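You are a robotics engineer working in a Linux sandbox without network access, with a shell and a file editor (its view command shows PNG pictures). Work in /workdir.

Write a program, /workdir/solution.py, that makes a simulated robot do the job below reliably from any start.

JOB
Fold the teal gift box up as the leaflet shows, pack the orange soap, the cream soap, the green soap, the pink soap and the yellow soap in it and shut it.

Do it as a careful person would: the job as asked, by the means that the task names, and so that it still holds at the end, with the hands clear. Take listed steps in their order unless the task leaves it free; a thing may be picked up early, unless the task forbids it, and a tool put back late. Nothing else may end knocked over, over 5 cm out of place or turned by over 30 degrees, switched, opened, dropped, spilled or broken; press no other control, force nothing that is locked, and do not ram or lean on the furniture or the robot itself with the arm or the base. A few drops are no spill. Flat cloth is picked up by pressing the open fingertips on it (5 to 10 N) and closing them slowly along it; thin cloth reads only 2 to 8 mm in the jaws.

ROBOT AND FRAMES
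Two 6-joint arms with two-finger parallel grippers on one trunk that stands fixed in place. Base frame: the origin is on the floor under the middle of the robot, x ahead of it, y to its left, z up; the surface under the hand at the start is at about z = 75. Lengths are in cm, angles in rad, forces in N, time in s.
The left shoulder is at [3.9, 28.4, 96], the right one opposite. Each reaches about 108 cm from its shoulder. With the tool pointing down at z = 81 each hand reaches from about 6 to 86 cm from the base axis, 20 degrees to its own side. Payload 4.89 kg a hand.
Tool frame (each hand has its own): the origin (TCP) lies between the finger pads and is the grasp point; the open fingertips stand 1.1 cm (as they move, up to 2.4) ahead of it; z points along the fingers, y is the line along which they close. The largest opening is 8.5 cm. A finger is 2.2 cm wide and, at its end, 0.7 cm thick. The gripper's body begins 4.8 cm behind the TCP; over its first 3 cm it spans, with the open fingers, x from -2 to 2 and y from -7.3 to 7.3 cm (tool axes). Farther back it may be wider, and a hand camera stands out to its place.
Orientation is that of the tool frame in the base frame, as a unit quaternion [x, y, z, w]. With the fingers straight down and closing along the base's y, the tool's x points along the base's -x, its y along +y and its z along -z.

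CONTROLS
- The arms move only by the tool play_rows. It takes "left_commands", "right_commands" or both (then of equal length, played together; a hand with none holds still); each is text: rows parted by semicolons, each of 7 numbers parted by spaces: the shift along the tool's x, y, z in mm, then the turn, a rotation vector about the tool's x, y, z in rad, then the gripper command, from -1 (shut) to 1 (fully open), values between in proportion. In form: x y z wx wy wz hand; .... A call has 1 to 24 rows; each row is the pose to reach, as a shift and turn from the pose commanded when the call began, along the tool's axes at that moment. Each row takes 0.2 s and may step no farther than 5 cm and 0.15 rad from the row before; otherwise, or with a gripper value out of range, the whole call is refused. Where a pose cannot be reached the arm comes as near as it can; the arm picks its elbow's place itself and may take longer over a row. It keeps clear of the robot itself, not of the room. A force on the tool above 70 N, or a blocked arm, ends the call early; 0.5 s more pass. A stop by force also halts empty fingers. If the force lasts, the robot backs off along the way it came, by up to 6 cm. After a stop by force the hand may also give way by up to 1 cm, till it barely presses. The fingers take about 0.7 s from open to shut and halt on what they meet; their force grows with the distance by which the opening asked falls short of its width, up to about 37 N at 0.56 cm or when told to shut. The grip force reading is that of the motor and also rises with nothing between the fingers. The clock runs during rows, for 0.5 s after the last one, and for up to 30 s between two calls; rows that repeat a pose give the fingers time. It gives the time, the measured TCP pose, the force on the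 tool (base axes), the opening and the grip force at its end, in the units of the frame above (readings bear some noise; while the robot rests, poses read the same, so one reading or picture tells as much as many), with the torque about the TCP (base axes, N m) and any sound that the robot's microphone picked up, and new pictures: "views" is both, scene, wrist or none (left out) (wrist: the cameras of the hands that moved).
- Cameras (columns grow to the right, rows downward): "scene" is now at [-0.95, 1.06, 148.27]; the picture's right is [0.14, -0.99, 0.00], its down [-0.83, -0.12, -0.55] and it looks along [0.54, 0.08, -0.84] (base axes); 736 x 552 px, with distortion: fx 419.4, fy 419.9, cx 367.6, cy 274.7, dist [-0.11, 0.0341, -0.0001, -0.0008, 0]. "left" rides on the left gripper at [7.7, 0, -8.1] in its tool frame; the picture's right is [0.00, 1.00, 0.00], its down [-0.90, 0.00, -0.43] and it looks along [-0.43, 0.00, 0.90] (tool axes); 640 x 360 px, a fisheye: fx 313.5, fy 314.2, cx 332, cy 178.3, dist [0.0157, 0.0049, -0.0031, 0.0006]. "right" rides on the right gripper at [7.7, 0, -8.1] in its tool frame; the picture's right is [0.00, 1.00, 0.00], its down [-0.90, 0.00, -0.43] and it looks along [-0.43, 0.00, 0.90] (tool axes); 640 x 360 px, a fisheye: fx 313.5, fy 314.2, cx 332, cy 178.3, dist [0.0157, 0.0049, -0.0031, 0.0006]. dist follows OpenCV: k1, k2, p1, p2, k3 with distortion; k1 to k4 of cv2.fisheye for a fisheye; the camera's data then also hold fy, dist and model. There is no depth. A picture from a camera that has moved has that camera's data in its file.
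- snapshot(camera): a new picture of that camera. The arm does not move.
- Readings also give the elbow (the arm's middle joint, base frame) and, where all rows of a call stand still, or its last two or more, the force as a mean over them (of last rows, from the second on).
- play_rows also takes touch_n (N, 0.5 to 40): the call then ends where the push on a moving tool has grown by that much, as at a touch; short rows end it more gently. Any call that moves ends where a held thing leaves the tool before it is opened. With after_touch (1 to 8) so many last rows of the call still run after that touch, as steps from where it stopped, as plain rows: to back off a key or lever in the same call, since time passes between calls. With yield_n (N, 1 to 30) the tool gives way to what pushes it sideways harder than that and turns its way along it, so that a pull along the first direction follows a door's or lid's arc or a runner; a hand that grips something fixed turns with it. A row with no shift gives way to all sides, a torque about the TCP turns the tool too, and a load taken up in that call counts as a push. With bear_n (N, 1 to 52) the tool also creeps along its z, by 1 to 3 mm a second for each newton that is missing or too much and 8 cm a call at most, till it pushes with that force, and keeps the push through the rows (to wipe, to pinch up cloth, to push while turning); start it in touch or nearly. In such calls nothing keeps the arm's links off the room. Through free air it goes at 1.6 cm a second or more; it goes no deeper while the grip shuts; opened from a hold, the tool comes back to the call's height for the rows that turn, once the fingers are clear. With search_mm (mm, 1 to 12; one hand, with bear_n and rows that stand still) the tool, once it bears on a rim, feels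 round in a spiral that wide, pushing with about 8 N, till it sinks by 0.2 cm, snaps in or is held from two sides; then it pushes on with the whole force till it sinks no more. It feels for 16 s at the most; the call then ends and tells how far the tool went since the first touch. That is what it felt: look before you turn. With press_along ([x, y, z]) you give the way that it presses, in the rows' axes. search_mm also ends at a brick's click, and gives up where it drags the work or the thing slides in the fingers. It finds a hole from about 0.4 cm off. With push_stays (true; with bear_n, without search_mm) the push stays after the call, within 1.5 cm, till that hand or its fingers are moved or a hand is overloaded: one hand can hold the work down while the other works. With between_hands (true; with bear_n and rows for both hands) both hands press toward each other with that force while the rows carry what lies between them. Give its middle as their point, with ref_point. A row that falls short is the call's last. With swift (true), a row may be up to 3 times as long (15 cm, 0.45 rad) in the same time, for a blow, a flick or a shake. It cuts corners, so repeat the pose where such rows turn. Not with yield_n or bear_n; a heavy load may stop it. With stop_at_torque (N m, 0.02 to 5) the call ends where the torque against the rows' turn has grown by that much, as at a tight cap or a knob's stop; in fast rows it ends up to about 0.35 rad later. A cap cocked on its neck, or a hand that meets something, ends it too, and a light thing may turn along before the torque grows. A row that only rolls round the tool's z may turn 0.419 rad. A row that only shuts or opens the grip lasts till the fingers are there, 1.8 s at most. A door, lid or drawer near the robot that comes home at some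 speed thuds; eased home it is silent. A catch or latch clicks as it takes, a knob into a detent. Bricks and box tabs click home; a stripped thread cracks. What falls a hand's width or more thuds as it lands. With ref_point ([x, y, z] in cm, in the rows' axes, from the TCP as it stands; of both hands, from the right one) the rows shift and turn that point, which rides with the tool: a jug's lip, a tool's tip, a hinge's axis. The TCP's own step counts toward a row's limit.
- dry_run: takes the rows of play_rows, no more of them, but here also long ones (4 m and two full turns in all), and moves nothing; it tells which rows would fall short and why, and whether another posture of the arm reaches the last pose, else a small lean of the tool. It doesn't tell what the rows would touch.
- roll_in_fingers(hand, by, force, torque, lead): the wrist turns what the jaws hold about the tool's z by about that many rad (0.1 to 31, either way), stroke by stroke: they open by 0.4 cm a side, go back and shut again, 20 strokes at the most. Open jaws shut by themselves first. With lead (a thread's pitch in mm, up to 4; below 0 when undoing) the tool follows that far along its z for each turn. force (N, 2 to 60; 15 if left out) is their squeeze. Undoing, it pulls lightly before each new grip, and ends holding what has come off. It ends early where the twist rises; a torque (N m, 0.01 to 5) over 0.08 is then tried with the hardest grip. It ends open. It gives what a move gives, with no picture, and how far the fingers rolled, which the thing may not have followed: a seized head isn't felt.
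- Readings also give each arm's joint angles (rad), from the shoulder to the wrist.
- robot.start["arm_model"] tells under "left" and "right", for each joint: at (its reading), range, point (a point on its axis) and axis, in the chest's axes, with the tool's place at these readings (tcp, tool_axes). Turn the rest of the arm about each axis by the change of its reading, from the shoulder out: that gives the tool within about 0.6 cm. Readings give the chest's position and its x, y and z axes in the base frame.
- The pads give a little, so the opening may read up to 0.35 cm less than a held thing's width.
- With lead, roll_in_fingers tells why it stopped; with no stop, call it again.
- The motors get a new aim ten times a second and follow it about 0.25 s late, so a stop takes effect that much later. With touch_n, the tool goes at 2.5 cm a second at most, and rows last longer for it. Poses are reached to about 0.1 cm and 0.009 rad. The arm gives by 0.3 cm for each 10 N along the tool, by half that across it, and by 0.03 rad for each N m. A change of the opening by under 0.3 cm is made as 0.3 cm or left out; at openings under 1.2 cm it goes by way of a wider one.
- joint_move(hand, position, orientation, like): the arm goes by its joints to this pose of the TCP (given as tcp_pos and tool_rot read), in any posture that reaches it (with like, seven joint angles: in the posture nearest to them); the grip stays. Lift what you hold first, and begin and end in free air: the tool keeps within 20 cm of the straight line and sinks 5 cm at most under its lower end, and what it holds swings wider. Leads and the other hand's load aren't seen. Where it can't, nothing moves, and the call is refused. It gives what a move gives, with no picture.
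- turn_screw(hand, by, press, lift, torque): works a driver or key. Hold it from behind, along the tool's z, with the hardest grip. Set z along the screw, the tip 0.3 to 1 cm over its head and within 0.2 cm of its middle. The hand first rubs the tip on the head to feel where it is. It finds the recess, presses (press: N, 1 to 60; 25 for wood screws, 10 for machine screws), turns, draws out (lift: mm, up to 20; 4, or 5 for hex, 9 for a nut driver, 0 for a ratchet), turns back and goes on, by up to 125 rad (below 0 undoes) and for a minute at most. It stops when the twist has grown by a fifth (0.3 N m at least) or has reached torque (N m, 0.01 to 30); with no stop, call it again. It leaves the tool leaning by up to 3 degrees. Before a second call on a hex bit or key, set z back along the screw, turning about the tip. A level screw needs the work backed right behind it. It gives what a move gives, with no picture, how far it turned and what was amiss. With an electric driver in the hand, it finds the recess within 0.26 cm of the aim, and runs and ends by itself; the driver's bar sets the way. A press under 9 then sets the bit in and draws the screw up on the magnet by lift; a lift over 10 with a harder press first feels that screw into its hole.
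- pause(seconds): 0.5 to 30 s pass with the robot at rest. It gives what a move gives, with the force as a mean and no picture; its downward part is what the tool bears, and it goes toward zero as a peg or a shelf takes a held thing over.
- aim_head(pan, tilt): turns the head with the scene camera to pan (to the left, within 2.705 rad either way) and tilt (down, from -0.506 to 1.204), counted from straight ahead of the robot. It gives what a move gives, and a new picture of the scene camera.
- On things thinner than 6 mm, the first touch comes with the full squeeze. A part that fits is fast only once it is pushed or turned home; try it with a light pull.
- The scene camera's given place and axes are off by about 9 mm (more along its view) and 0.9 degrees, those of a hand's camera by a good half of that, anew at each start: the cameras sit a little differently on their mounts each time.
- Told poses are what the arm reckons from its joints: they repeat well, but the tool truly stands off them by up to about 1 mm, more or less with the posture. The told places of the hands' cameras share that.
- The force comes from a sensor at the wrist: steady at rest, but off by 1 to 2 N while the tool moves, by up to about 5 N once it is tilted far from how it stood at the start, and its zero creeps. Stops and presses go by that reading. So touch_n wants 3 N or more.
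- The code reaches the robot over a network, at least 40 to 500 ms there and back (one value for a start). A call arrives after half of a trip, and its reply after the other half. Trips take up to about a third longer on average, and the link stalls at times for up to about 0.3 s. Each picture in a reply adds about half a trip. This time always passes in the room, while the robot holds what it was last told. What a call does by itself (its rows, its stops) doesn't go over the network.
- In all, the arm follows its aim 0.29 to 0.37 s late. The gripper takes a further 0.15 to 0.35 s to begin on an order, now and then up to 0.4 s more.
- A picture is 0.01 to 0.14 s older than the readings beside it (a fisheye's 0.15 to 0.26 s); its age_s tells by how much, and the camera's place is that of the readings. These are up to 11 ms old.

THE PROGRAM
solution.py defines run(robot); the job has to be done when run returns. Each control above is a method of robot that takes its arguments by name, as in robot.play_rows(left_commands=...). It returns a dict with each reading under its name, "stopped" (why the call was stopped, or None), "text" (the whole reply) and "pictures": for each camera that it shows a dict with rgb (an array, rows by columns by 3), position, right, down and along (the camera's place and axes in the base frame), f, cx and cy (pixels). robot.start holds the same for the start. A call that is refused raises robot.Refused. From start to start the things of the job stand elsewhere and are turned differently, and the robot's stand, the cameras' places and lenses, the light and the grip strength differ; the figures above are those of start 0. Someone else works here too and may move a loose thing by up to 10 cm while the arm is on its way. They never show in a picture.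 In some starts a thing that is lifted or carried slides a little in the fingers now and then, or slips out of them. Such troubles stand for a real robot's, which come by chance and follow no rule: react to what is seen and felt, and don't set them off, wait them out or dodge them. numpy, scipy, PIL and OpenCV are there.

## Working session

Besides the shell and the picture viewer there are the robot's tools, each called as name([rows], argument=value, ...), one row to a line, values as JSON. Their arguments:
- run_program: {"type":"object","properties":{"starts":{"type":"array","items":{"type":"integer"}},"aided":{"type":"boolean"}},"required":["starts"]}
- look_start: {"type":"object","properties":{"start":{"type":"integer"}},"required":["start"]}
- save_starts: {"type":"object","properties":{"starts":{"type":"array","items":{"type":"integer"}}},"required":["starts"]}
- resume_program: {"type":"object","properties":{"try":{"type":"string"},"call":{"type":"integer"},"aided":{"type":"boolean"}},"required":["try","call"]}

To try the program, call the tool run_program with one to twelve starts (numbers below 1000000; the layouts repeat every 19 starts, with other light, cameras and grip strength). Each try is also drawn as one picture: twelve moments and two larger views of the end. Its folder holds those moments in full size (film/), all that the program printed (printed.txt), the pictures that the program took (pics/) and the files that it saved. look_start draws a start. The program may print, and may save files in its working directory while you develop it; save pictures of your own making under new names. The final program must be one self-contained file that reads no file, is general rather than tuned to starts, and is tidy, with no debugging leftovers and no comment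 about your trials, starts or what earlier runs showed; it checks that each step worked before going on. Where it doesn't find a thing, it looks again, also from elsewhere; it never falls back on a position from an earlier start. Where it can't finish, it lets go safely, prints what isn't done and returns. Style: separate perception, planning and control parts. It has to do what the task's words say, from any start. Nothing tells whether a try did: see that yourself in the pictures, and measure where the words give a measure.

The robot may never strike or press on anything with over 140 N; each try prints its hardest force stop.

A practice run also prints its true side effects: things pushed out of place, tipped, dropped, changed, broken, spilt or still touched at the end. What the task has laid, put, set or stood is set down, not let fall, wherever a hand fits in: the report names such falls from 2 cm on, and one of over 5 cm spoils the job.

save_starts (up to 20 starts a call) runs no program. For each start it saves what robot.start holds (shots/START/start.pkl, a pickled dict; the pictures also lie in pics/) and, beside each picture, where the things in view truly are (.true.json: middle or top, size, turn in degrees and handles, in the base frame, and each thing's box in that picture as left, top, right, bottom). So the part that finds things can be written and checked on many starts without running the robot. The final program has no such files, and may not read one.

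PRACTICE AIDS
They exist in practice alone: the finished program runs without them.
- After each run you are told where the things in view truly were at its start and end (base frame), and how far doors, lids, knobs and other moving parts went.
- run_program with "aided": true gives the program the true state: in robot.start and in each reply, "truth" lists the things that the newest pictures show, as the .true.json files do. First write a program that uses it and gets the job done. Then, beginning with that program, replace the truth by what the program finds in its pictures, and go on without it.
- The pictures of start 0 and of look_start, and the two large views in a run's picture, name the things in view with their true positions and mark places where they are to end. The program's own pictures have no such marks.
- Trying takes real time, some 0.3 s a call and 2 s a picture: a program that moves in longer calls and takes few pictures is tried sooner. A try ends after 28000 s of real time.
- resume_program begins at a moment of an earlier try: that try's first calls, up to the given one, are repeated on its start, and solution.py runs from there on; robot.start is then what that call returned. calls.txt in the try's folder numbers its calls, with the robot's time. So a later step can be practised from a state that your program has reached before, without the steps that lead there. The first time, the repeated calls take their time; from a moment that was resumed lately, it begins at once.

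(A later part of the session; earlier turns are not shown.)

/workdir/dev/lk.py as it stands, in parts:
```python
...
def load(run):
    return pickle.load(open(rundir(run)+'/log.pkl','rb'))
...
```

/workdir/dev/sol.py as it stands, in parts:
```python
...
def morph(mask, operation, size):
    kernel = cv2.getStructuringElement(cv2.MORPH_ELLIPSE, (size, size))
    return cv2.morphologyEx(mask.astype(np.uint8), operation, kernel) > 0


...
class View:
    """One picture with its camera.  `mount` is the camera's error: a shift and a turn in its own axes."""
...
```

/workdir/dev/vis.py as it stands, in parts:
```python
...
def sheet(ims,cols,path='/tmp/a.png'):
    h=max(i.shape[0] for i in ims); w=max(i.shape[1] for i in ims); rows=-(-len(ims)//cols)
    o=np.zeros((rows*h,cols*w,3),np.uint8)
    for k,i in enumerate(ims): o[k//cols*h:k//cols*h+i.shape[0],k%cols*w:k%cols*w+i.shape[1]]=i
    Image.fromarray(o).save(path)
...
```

View /tmp/a.png

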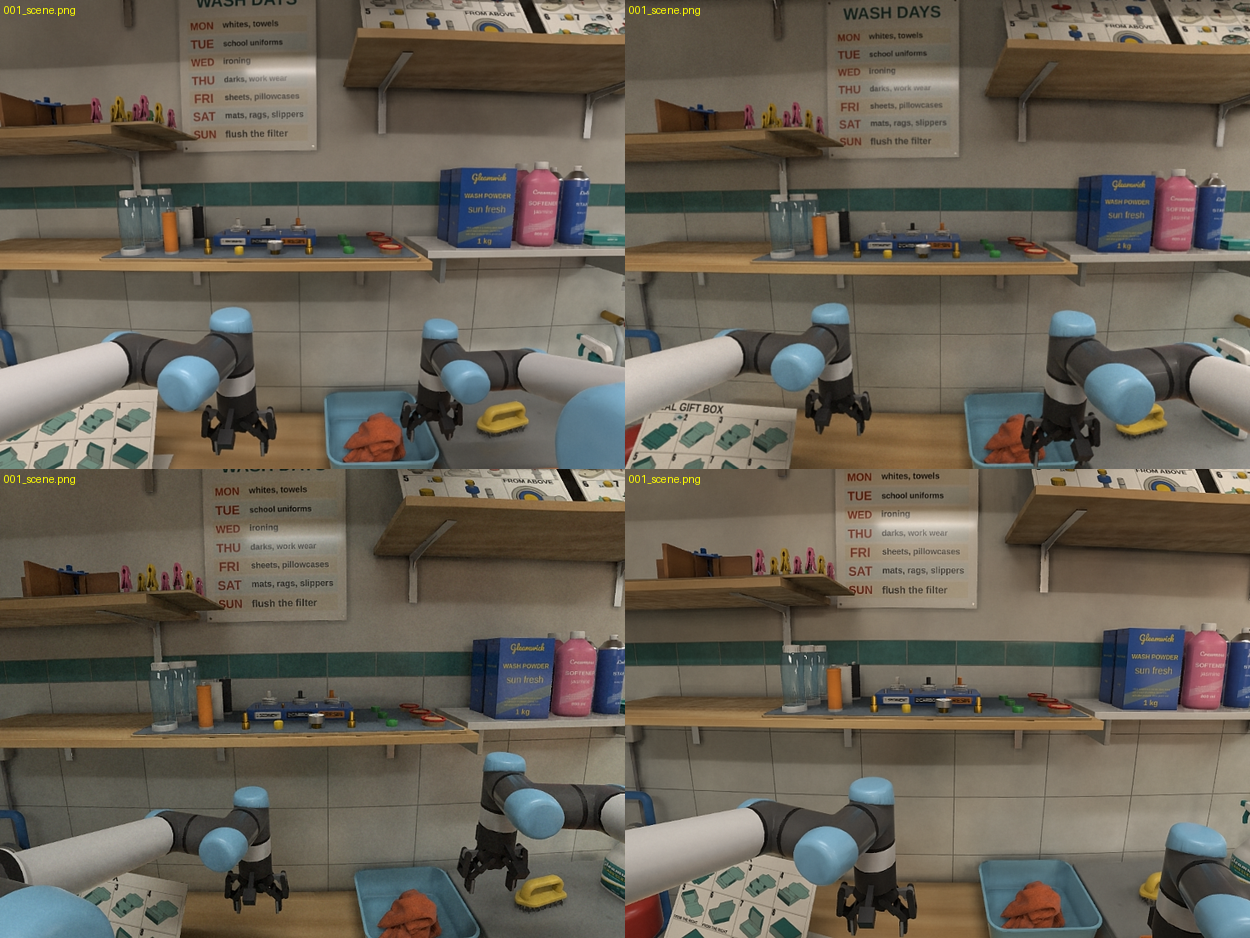

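```bash
cd /workdir/dev; grep -v "look sup" ../runs/055_start7/trace.txt | cut -c1-120 | grep -v "force on the tool" | tail -42; tail -4 ../runs/055_start7/trace.txt | cut -c1-200; grep "look" ../runs/055_start3/trace.txt | sed -n 20,40p | cut -c1-150; cat mock.py
```

```text
[112]   slide -1 (40 3 -90) (50 -8 -80)
[147]   heard click, click
[149] raise_back t=422
[149]   slide -1 (49 -7 -80) (30 2 -80)
[184] fold_wings t=524
[226] fold_flap t=617
[246] stand_lid t=671
[260]   slide 1 (30 2 -81) (36 4 -90)
[269] pack orange t=732
[272]   soap orange n2 h2.2 fit 0.04 err 0.35 -0.30 -0.24 -0 true [43.6, -39.3, 76.8] -22.0 tilt 0
[274]   soap orange n1 h2.2 fit 0.03 err 0.32 -0.26 -0.15 -0 true [43.6, -39.3, 76.8] -22.0 tilt 0
[281]   soap orange n1 h2.2 fit 0.03 err 0.36 -0.08 -0.25 0 true [38.9, 10.7, 82.8] 0.0 tilt 0
[288]   soap orange n3 h2.2 fit 0.03 err 0.32 0.08 -0.04 1 true [38.9, 10.6, 76.4] 0.0 tilt 0
[288] pack cream t=763
[291]   soap cream n2 h2.2 fit 0.03 err 0.21 -0.23 -0.08 1 true [54.4, -39.9, 76.8] -29.0 tilt 0
[293]   soap cream n4 h2.2 fit 0.03 err 0.23 -0.23 -0.15 1 true [54.4, -39.9, 76.8] -29.0 tilt 0
[300]   soap cream n1 h2.2 fit 0.18 err 0.35 -0.09 -0.05 -0 true [39.0, 4.5, 82.6] 0.0 tilt 0
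[307]   soap cream n8 h4.2 fit 0.09 err -17.40 -31.40 1.05 -90 true [39.0, 4.5, 76.4] 0.0 tilt 0
[309]   soap cream NONE true [39.0, 4.5, 76.4] 0.0 tilt 0
[309] search cream t=802
[311]   soap cream n7 h2.2 fit 0.07 err 1.05 0.72 -0.03 -4 true [39.0, 4.5, 76.4] 0.0 tilt 0
[314]   soap cream n2 h2.2 fit 0.10 err 0.19 0.70 0.12 -0 true [39.0, 4.5, 76.4] 0.0 tilt 0
[316]   soap cream n2 h2.2 fit 0.08 err 0.21 0.71 0.19 -1 true [39.0, 4.5, 76.4] 0.0 tilt 0
[322]   soap cream n1 h2.2 fit 0.13 err 0.26 -0.09 -0.11 2 true [32.0, 8.2, 82.4] -90.0 tilt 0
[330]   soap cream n8 h2.2 fit 0.07 err 0.57 -0.03 0.04 1 true [32.6, 8.2, 76.4] -89.0 tilt 0
[330] pack green t=839
[333]   soap green n2 h2.2 fit 0.03 err 0.28 -0.21 -0.18 -0 true [47.0, -32.1, 76.8] -27.0 tilt 0
[340]   soap green n1 h2.2 fit 0.06 err 0.34 -0.05 -0.20 1 true [39.0, 4.4, 82.9] 0.0 tilt 0
[347]   soap green n2 h2.2 fit 0.05 err 0.08 -0.08 0.03 -0 true [39.1, 4.4, 76.4] 0.0 tilt 0
[347] pack pink t=869
[350]   soap pink n2 h2.2 fit 0.03 err 0.21 -0.26 -0.11 -0 true [57.8, -32.6, 76.8] -20.0 tilt 0
[357]   soap pink n1 h2.2 fit 0.06 err 0.26 -0.08 -0.19 1 true [39.0, -1.7, 82.8] 0.0 tilt 0
[364]   soap pink NONE true [39.0, -1.8, 76.4] 0.0 tilt 0
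[364] search pink t=898
[366]   soap pink n2 h2.2 fit 0.04 err 0.19 0.00 0.10 1 true [39.0, -1.8, 76.4] 0.0 tilt 0
[366] pack yellow t=903
[369]   soap yellow n2 h2.2 fit 0.03 err 0.23 0.22 -0.26 -0 true [50.4, -24.8, 76.8] -24.0 tilt 0
[371]   soap yellow n2 h2.2 fit 0.05 err 0.24 0.21 -0.23 0 true [50.4, -24.8, 76.8] -24.0 tilt 0
[378]   soap yellow n1 h2.2 fit 0.05 err 0.38 -0.04 -0.26 0 true [32.5, 0.4, 82.9] -90.0 tilt 0
[385]   soap yellow n2 h2.2 fit 0.05 err 0.84 -0.11 0.12 -1 true [32.5, 0.4, 76.4] -90.0 tilt 0
[385] shut t=934
[411] !! The box is folded, packed and shut.
[389]   look sup 0.67 err -0.01 0.17 -0.0 LF=90(80) WT=84(90)
[399]   look sup 0.52 err 0.05 0.21 -0.2 RW=87(88) WT=84(90) LID=63(66) IW=95(89) LF=90(81)
[411]   look sup 0.73 err -0.01 0.16 -0.1 LF=90(81) RW=88(80) LW=88(83) WT=84(90) LID=92(89)
[411] !! The box is folded, packed and shut.
[166]   look sup 0.45 err 0.02 -0.09 0.1 IW=96(90) WT=83(90) LF=90(84)
[177]   look sup 0.36 err 0.04 -0.04 0.9 IW=96(90) WT=83(90) BW=31(33) LF=90(84)
[186]   look sup 0.64 err -0.19 -0.03 -0.6 BW=2(4) LID=-0(-5)
[189]   look sup 0.74 err -0.25 0.00 -0.9 WT=83(90) IW=96(90) LF=90(84)
[195]   look sup 0.72 err -0.23 0.02 0.1 WT=83(90) IW=96(90) LF=90(83)
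[202]   look sup 0.67 err -0.04 -0.12 0.1 FL=3(3) FLAP=14(30) LS=90(94)
[213]   look sup 0.70 err -0.06 -0.08 0.2 FLAP=14(29) LW=49(50) LS=90(94)
[216]   look sup 0.70 err 0.17 0.03 0.2 FL=0(0) FLAP=14(29)
[222]   look sup 0.60 err 0.11 0.09 0.1 FL=3(3) FLAP=14(27)
[233]   look sup 0.76 err 0.09 -0.02 0.1 FLAP=14(26) RW=49(50)
[236]   look sup 0.72 err -0.09 -0.01 -0.1 FL=0(0) FLAP=14(23)
[239]   look sup 0.81 err -0.18 0.01 0.1 WT=83(90) IW=96(90) LF=90(84)
[245]   look sup 0.78 err -0.29 0.15 -0.1 WT=83(90) IW=96(90) LF=90(83)
[251]   look sup 0.48 err -0.03 0.03 0.1 FL=4(3) RW=49(42) FLAP=14(21)
[258]   look sup 0.48 err -0.05 0.00 0.0 RW=49(42) FLAP=84(85)
[261]   look sup 0.73 err 0.13 0.07 0.1 FL=0(0) WT=83(91)
[263]   look sup 0.55 err 0.01 0.05 -0.1 WT=83(91) IW=96(90) LF=90(85)
[274]   look sup 0.69 err 0.11 -0.06 0.4 WT=84(91) IW=95(90)
[277]   look sup 0.74 err -0.27 0.07 0.4 WT=84(91) IW=95(90) BW=40(36) LID=3(4)
[283]   look sup 0.76 err -0.29 0.09 0.1 WT=84(91) RW=49(42) IW=95(90) LID=2(7)
[299]   look sup 0.66 err -0.15 0.07 0.0 WT=84(91) IW=95(90) FW=89(82) LF=90(83) LB=91(86)
"""Kinematic dry run of the whole program: reach, clearances, time."""
from t2 import *
import inspect, collections
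def elbow(arm,p,R):
    w,j,n=arm.joints(p,R); j=j-arm.offset*n; d=j-arm.base; d=d-n*(d@n); L=min(np.linalg.norm(d),arm.upper+arm.fore-.01); e=unit(d); up=np.cross(e,n); up*=np.sign(up[2])
    a=(arm.upper**2-arm.fore**2+L*L)/(2*L); return arm.base+e*a+up*math.sqrt(max(arm.upper**2-a*a,0))
def handpts(g):
    L=fingertip_lead(g); P=[]
    for s in(-1,1):
        for x in(-1.1,1.1):
            for y,z in((g/2,L),(g/2+.7,L),(g/2,L-1),(g/2+.9,L-1),(g/2,L-2),(g/2+1.1,L-2),(g/2+1.5,L-3.5),(g/2+2,L-5)): P.append((x,s*y,z))
        for x in(-2,2):
            for z in(-4.8,-6.3,-7.8): P.append((x,s*(3.8+g*.41),z))
    for z in(-9,-12,-15,-18):
        for a in range(0,360,45): P.append((4*cos(a),4*sin(a),z))
    for x in(6,9.5):
        for y in(-2,2):
            for z in(-7.5,-11): P.append((x,y,z))
    return np.array(P)
def card_dist(pts,angles):
    best=(9,'')
    for (n,pan),(R,t) in zip(PANELS.items(),panel_frames(angles).values()):
        q=(pts-t)@R; inward=unit(np.cross(Z,np.roll(pan.outline,-1,0)-pan.outline))
        out=np.maximum(-(q@inward.T-np.sum(pan.outline*inward,1)).min(1),0); d=np.hypot(out,q[:,2]-HALF).min()-HALF
        best=min(best,(d,n))
    return best
class Fake:
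    class Refused(Exception): pass
    def __init__(s,seed):
        s.start,s.T,s.tp,v,s.soaps,s.arms,s.tb=setup(seed); s.t=0; s.n=0; s.pics=0; s.notes={}; s.grip={}
        s.pose={k:Pose(np.array(s.start[h+'_tcp_pos']),Rotation.from_quat(s.start[h+'_tool_rot']).as_matrix(),8.5) for k,h in HANDS.items()}
    def where(s):
        f=[x.function for x in inspect.stack(0) if x.filename.endswith('sol.py') and x.function not in('play','follow','go','persist','work','run','<listcomp>')]
        return '<'.join(dict.fromkeys(f))
    def note(s,kind,val,w,extra=''):
        k=(w,kind)
        if k not in s.notes or val<s.notes[k][0]: s.notes[k]=(val,extra)
    def reply(s):
        r={'stopped':None,'time':s.t}
        for k,h in HANDS.items():
            p,R,g=s.pose[k]; r.update({h+'_tcp_pos':p,h+'_tool_rot':Rotation.from_matrix(R).as_quat(),h+'_opening':max(g,s.grip.get(k,.2)),h+'_ft_force':np.zeros(3),h+'_elbow':elbow(s.arms[k],p,R)})
        r['heard']='click'; return r
    def pause(s,seconds): s.t+=seconds+.3; s.n+=1; return s.reply()
    def play_rows(s,touch_n=None,**cmd):
        w=s.where(); rows={k:np.array([list(map(float,r.split())) for r in cmd[h+'_commands'].split(';')]) for k,h in HANDS.items() if h+'_commands' in cmd}
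        base=dict(s.pose); N=len(next(iter(rows.values()))); assert N<=24
        for i in range(N):
            for k,r in rows.items():
                a=s.pose[k]; b=Pose(base[k].p+base[k].R@r[i,:3]/10,base[k].R@Rotation.from_rotvec(r[i,3:6]).as_matrix(),(r[i,6]+1)*4.25)
                assert np.linalg.norm(a.p-b.p)<5 and Rotation.from_matrix(a.R.T@b.R).magnitude()<.15; s.pose[k]=b
                lw=s.arms[k].leeway(b.p,b.R)
                if lw<-.6: s.note('reach '+HANDS[k],lw,w,'roll %.0f'%s.arms[k].roll(b.p,b.R))
                c=min(s.tb.clearance(c)-rad for c,rad in s.arms[k].balls(*b))
                if c<0 and 'pack' not in w: s.note('things '+HANDS[k],c,w)
                if s.job.eyes.place and 'travel' in w.split('<')[0]:
                    pts=np.vstack([s.job.eyes.place.local(a.p+(b.p-a.p)*f+handpts(b.gap)@b.R.T) for f in(.25,.5,.75,1)])
                    d,n=card_dist(pts,s.job.eyes.angles)
                    if d<1.0 and not(i<1 and 'FIRST' not in s.notes): s.note('card '+HANDS[k],d,w,n+' row %d/%d'%(i+1,N))
            A,B=[s.arms[k].whole(s.pose[k]) for k in HANDS]
            d=np.linalg.norm(np.array([c for c,_ in A])[:,None]-np.array([c for c,_ in B]),axis=-1)-np.array([r for _,r in A])[:,None]-np.array([r for _,r in B])
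            if d.min()<-1.6: s.note('arms',d.min(),w,'%d %d row %d/%d'%(*np.unravel_index(d.argmin(),d.shape),i+1,N))
        s.t+=N*.2+.8; s.n+=1; return s.reply()
RES={('side',0,115):86,('front ear',-44,-1):-13,('front ear',-44,125):76,('back ear',-44,125):92,('front wall',30,100):90,('back wall',0,70):43,('back wall',0,50):20,('back wall',.1,45):20,('back wall',10,75):43,
 ('lid',0,30):3,('lid',-10,20):1,('lid',.1,45):10,('lid',20,90):63,('lid',20,96):92,('flap',0,60):22,('flap',0,115):79,('wing',0,100):49,('floor',.1,30):3,('wing',30,92):88,('flap',30,92):88}
def main(seed):
    F=Fake(seed); job=F.job=Job(F); E=job.eyes; log=[]
    def look(cams,*scans,reach=1):
        F.t+=.6*len(cams); F.pics+=len(cams)
        for *names,lo,hi in scans: E.angles={**E.angles,**dict.fromkeys(names,RES[(names[0].replace('left ','').replace('right ',''),lo,hi)])}
    def view(c): F.t+=.6; F.pics+=1; return c
    E.look=look; E.view=view; E.calibrate=lambda v:True; E.find_blank=lambda:setattr(E,'place',F.tp)
    sol.find_soaps=lambda v,z:dict(F.soaps); sol.Table=lambda *a:F.tb; truth=dict(F.soaps)
    def fs(view,colour,z,sizes=None,slack=0): return [] if z>78 else [truth[colour]]
    sol.find_soap=fs
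    def force(side):
        w=F.where().split('<')[0]; return Z*30 if w=='press' else Z*5 if w=='stand_on_wall' else inspect.stack(0)[1].frame.f_locals['crease'].out*15+Z*3
    job.force=force
    def touches(side,poses,f,step=.5):
        w=F.where().split('<')[0]; H=job.hands
        if w=='feel_table': H.go(side,[shifted(poses[0],Z*3.3)],step); return True
        if w=='set_down':
            H.go(side,[shifted(poses[0],Z)],step); L=inspect.stack(0)[2].frame.f_locals; sp=L['spot']; F.grip={}
            truth[L['colour']]=Soap(Place(*E.place.points(sp.origin)[:2],E.place.yaw+sp.yaw,75.3),SOAP,0); return True
        H.go(side,poses,step); g=inspect.stack(0)[1].frame.f_locals['grip']; F.grip={1:g.width}; log.append('w%.0f'%g.width); return False
    job.hands.touches=touches
    for n in('slide','drag'):
        def wrapf(f,n):
            def g(*a): log.append('%s:%s%s(%d %d %d)'%(F.where().split('<')[-1],n,a[:-1],a[-1].x,a[-1].y,a[-1].yaw)); return f(*a)
            return g
        setattr(job,n,wrapf(getattr(job,n),n))
    job.work(); print(seed,'t %.0f calls %d pics %d worker %d'%(F.t,F.n,F.pics,job.lid_worker()),*log)
    for (w,k),(v,e) in F.notes.items(): print('   ',k,'%.1f'%v,w,e)
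for s in sys.argv[1:]: main(int(s))
```

```bash
cd /workdir/dev; python3 - <<'E'
from lk import *
d=load('055_start7'); ims=[]
for j in (307,309,311,330,364,385):
    v=View('right',d['log'][j-1][2]['pictures']['right'],np.zeros(6))
    (a,b),(c,e)=SOAP_COLOURS['cream']
    m=(v.red>a)&(v.red<b)&(v.blue>c)&(v.blue<e)&(v.light > 0.62 * np.median(v.light[v.wood]))
    im=np.asarray(v.data['rgb']).copy(); im[morph(m,cv2.MORPH_GRADIENT,3)]=(255,0,0)
    ims.append(im)
sheet(ims,2)
E
```

```text
(no output)
```

View /tmp/a.png

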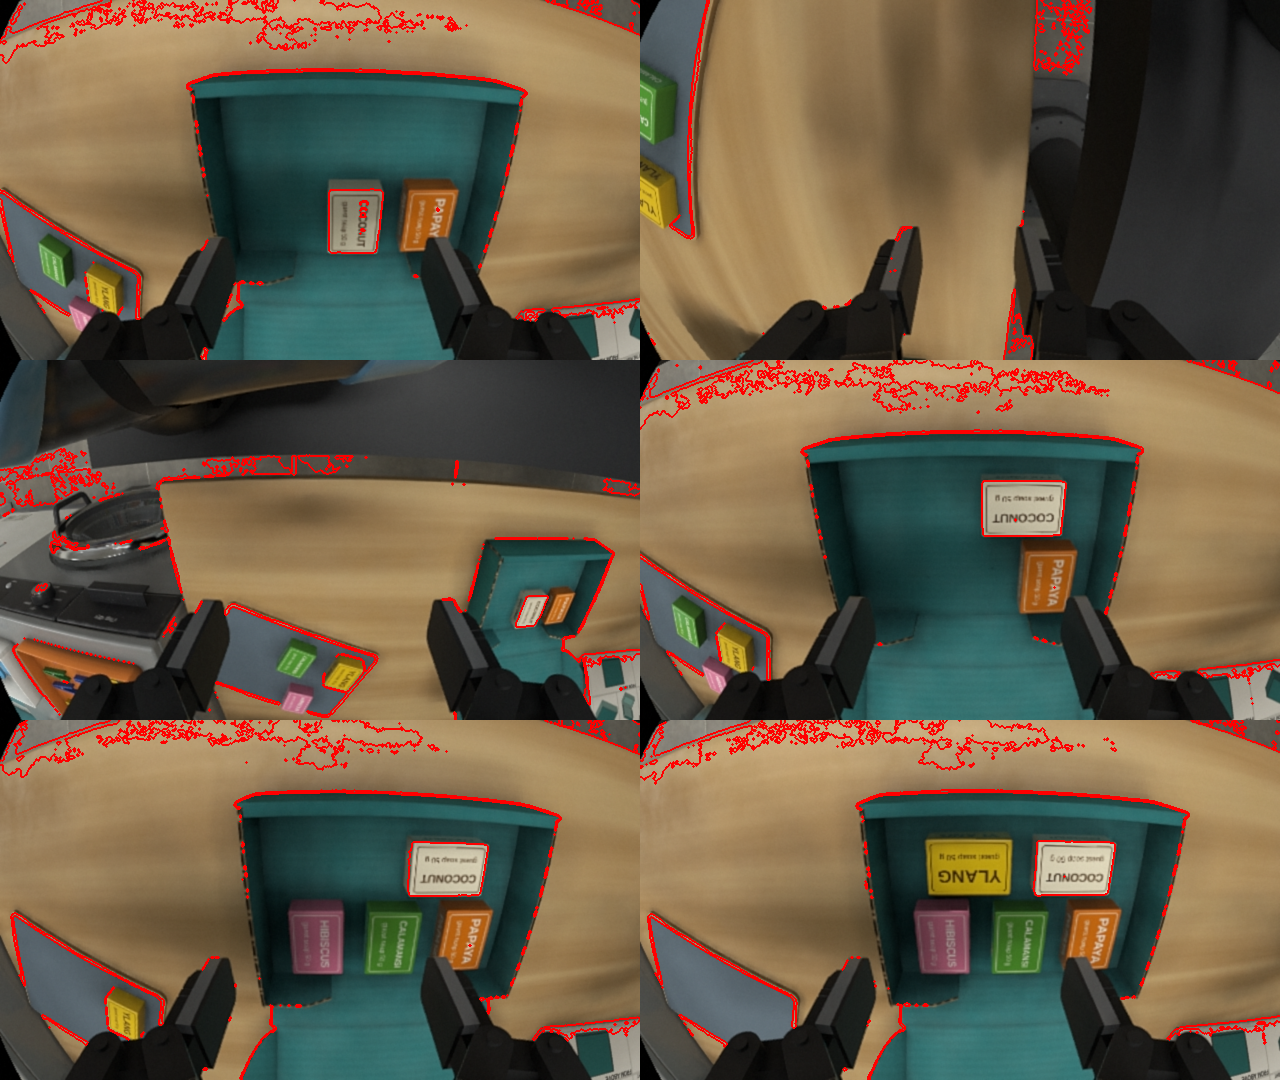

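```bash
cd /workdir/dev; cat ../solution.py | head; python3 - <<'E'
from lk import *
d=load('055_start18')
for j in(197,198,199,200,201):
    n,k,r=d['log'][j-1]; print(j,{a:b for a,b in r.items() if 'reach' in a or a=='stopped'},r['left_tcp_pos'],r['left_ft_force'],k.get('left_commands','')[-60:])
print(d['log'][196][2]['text'][-420:])
E
cat t2.py | head -40
```

```text
import sys; sys.path.insert(0,'/workdir/dev')
import shim
def run(robot): shim.main(robot,show=0)
197 {'stopped': None, 'left hand out of reach, approached as far as the arm can': "row 6 (row 6: the arm would meet the robot's body; short by 0.4 cm and 0.0 rad)"} [32.6, 18.82, 77.86] [-2.6, 0.3, 30.9] 00 -1.0000;8.24 -0.00 20.40 0.00000 0.00000 -0.00000 -1.0000
198 {'stopped': None, 'left hand out of reach, approached as far as the arm can': "row 5 (row 5: the arm would meet the robot's body; short by 0.5 cm and 0.0 rad)"} [32.52, 19.22, 78.05] [1.1, -0.1, -0.5] 00 -0.5294;-0.00 0.00 -40.00 0.00000 0.00000 0.00000 -0.5294
199 {'stopped': None} [32.56, 19.16, 102.98] [1.4, 0.5, -0.5]  -0.5294;-93.82 0.95 -231.19 0.00000 0.00000 0.00000 -0.5294
200 {'stopped': None} [32.56, 19.18, 102.97] [1.3, 0.5, -0.3] 
201 {'stopped': None} [32.56, 19.19, 102.97] [1.3, 0.5, -0.4] 
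right_ft_force: [0.4, 0.0, -0.7]
right_moment: [0.02, 0.03, 0.0]
right_opening: 4.5
right_grip_force: 0.0
right_joint angles: [0.593, 0.421, 0.0, 1.391, 1.806, 1.571, -0.963]
right_elbow: [20.0, -31.71, 134.81]
left joints allow a turn about the tool's z of: [1.745, -4.189]
chest position: [-0.06, -0.02, 96.0]
chest axes: [[1.0, 0.0, 0.0004], [0.0, 1.0, 0.0002], [-0.0004, -0.0002, 1.0]]
head pan, tilt: [0.202, 0.998]
from vis import *
import sol
ims=[]
def calib(v,tp):
    # scene mount from the true blank pose
    p=fit_box([v],search_box(v,75.,FLAT),FLAT,(2,1,.5,.3),calibrate=['scene']).place
    from scipy.optimize import least_squares
    pts=COARSE_RIM.points; px=v.project(p.points(pts))
    def f(m): v.mount[:]=m; return np.concatenate([(v.project(tp.points(pts))-px).ravel()/.7,m/np.array([.9]*3+[.016]*3)])
    v.mount[:]=least_squares(f,np.zeros(6)).x
def setup(s):
    st,T=shot(s); tp,_=truth_box(T); v=View('scene',st['pictures']['scene'],np.zeros(6)); calib(v,tp)
    soaps=find_soaps(v,75.7)
    arms={k:Arm(st['arm_model'][h],np.array(st['chest position'])) for k,h in HANDS.items()}
    balls=sum([arms[k].whole(Pose(np.array(st[h+'_tcp_pos']),Rotation.from_quat(st[h+'_tool_rot']).as_matrix(),8.5)) for k,h in HANDS.items()],[])
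    return st,T,tp,v,soaps,arms,Table(v,tp,soaps.values(),balls)
if __name__=='__main__':
  for s in range(19):
    t=time.time(); st,T,tp,v,soaps,arms,tb=setup(s); TT={t['name']:t for t in T}
    print(s,' '.join('%s %.1f/%.0f/%.2f'%(c[0],np.hypot(*(f.place.origin[:2]-TT[c+' soap']['centre'][:2])),wrap(f.place.yaw-TT[c+' soap']['yaw'],180),f.misfit) for c,f in soaps.items()),'t %.1f'%(time.time()-t))
    px=v.project(Grid.points(75.)).astype(np.float32); im=cv2.remap(st['pictures']['scene']['rgb'],px[...,0],px[...,1],1).copy()
    im[abs(tb.tall)<.6]=(255,0,0); im[abs(tb.low)<.6]=(255,255,0); im[abs(tb.edge)<.4]=(0,0,255)
    im[tb.tall<0]//=2
    im=np.ascontiguousarray(im[::-1,::-1]); cv2.putText(im,str(s),(150,20),0,.7,(255,255,255),2); ims.append(im)
  sheet(ims,4); print(vars(arms[1]),vars(arms[-1]))
```

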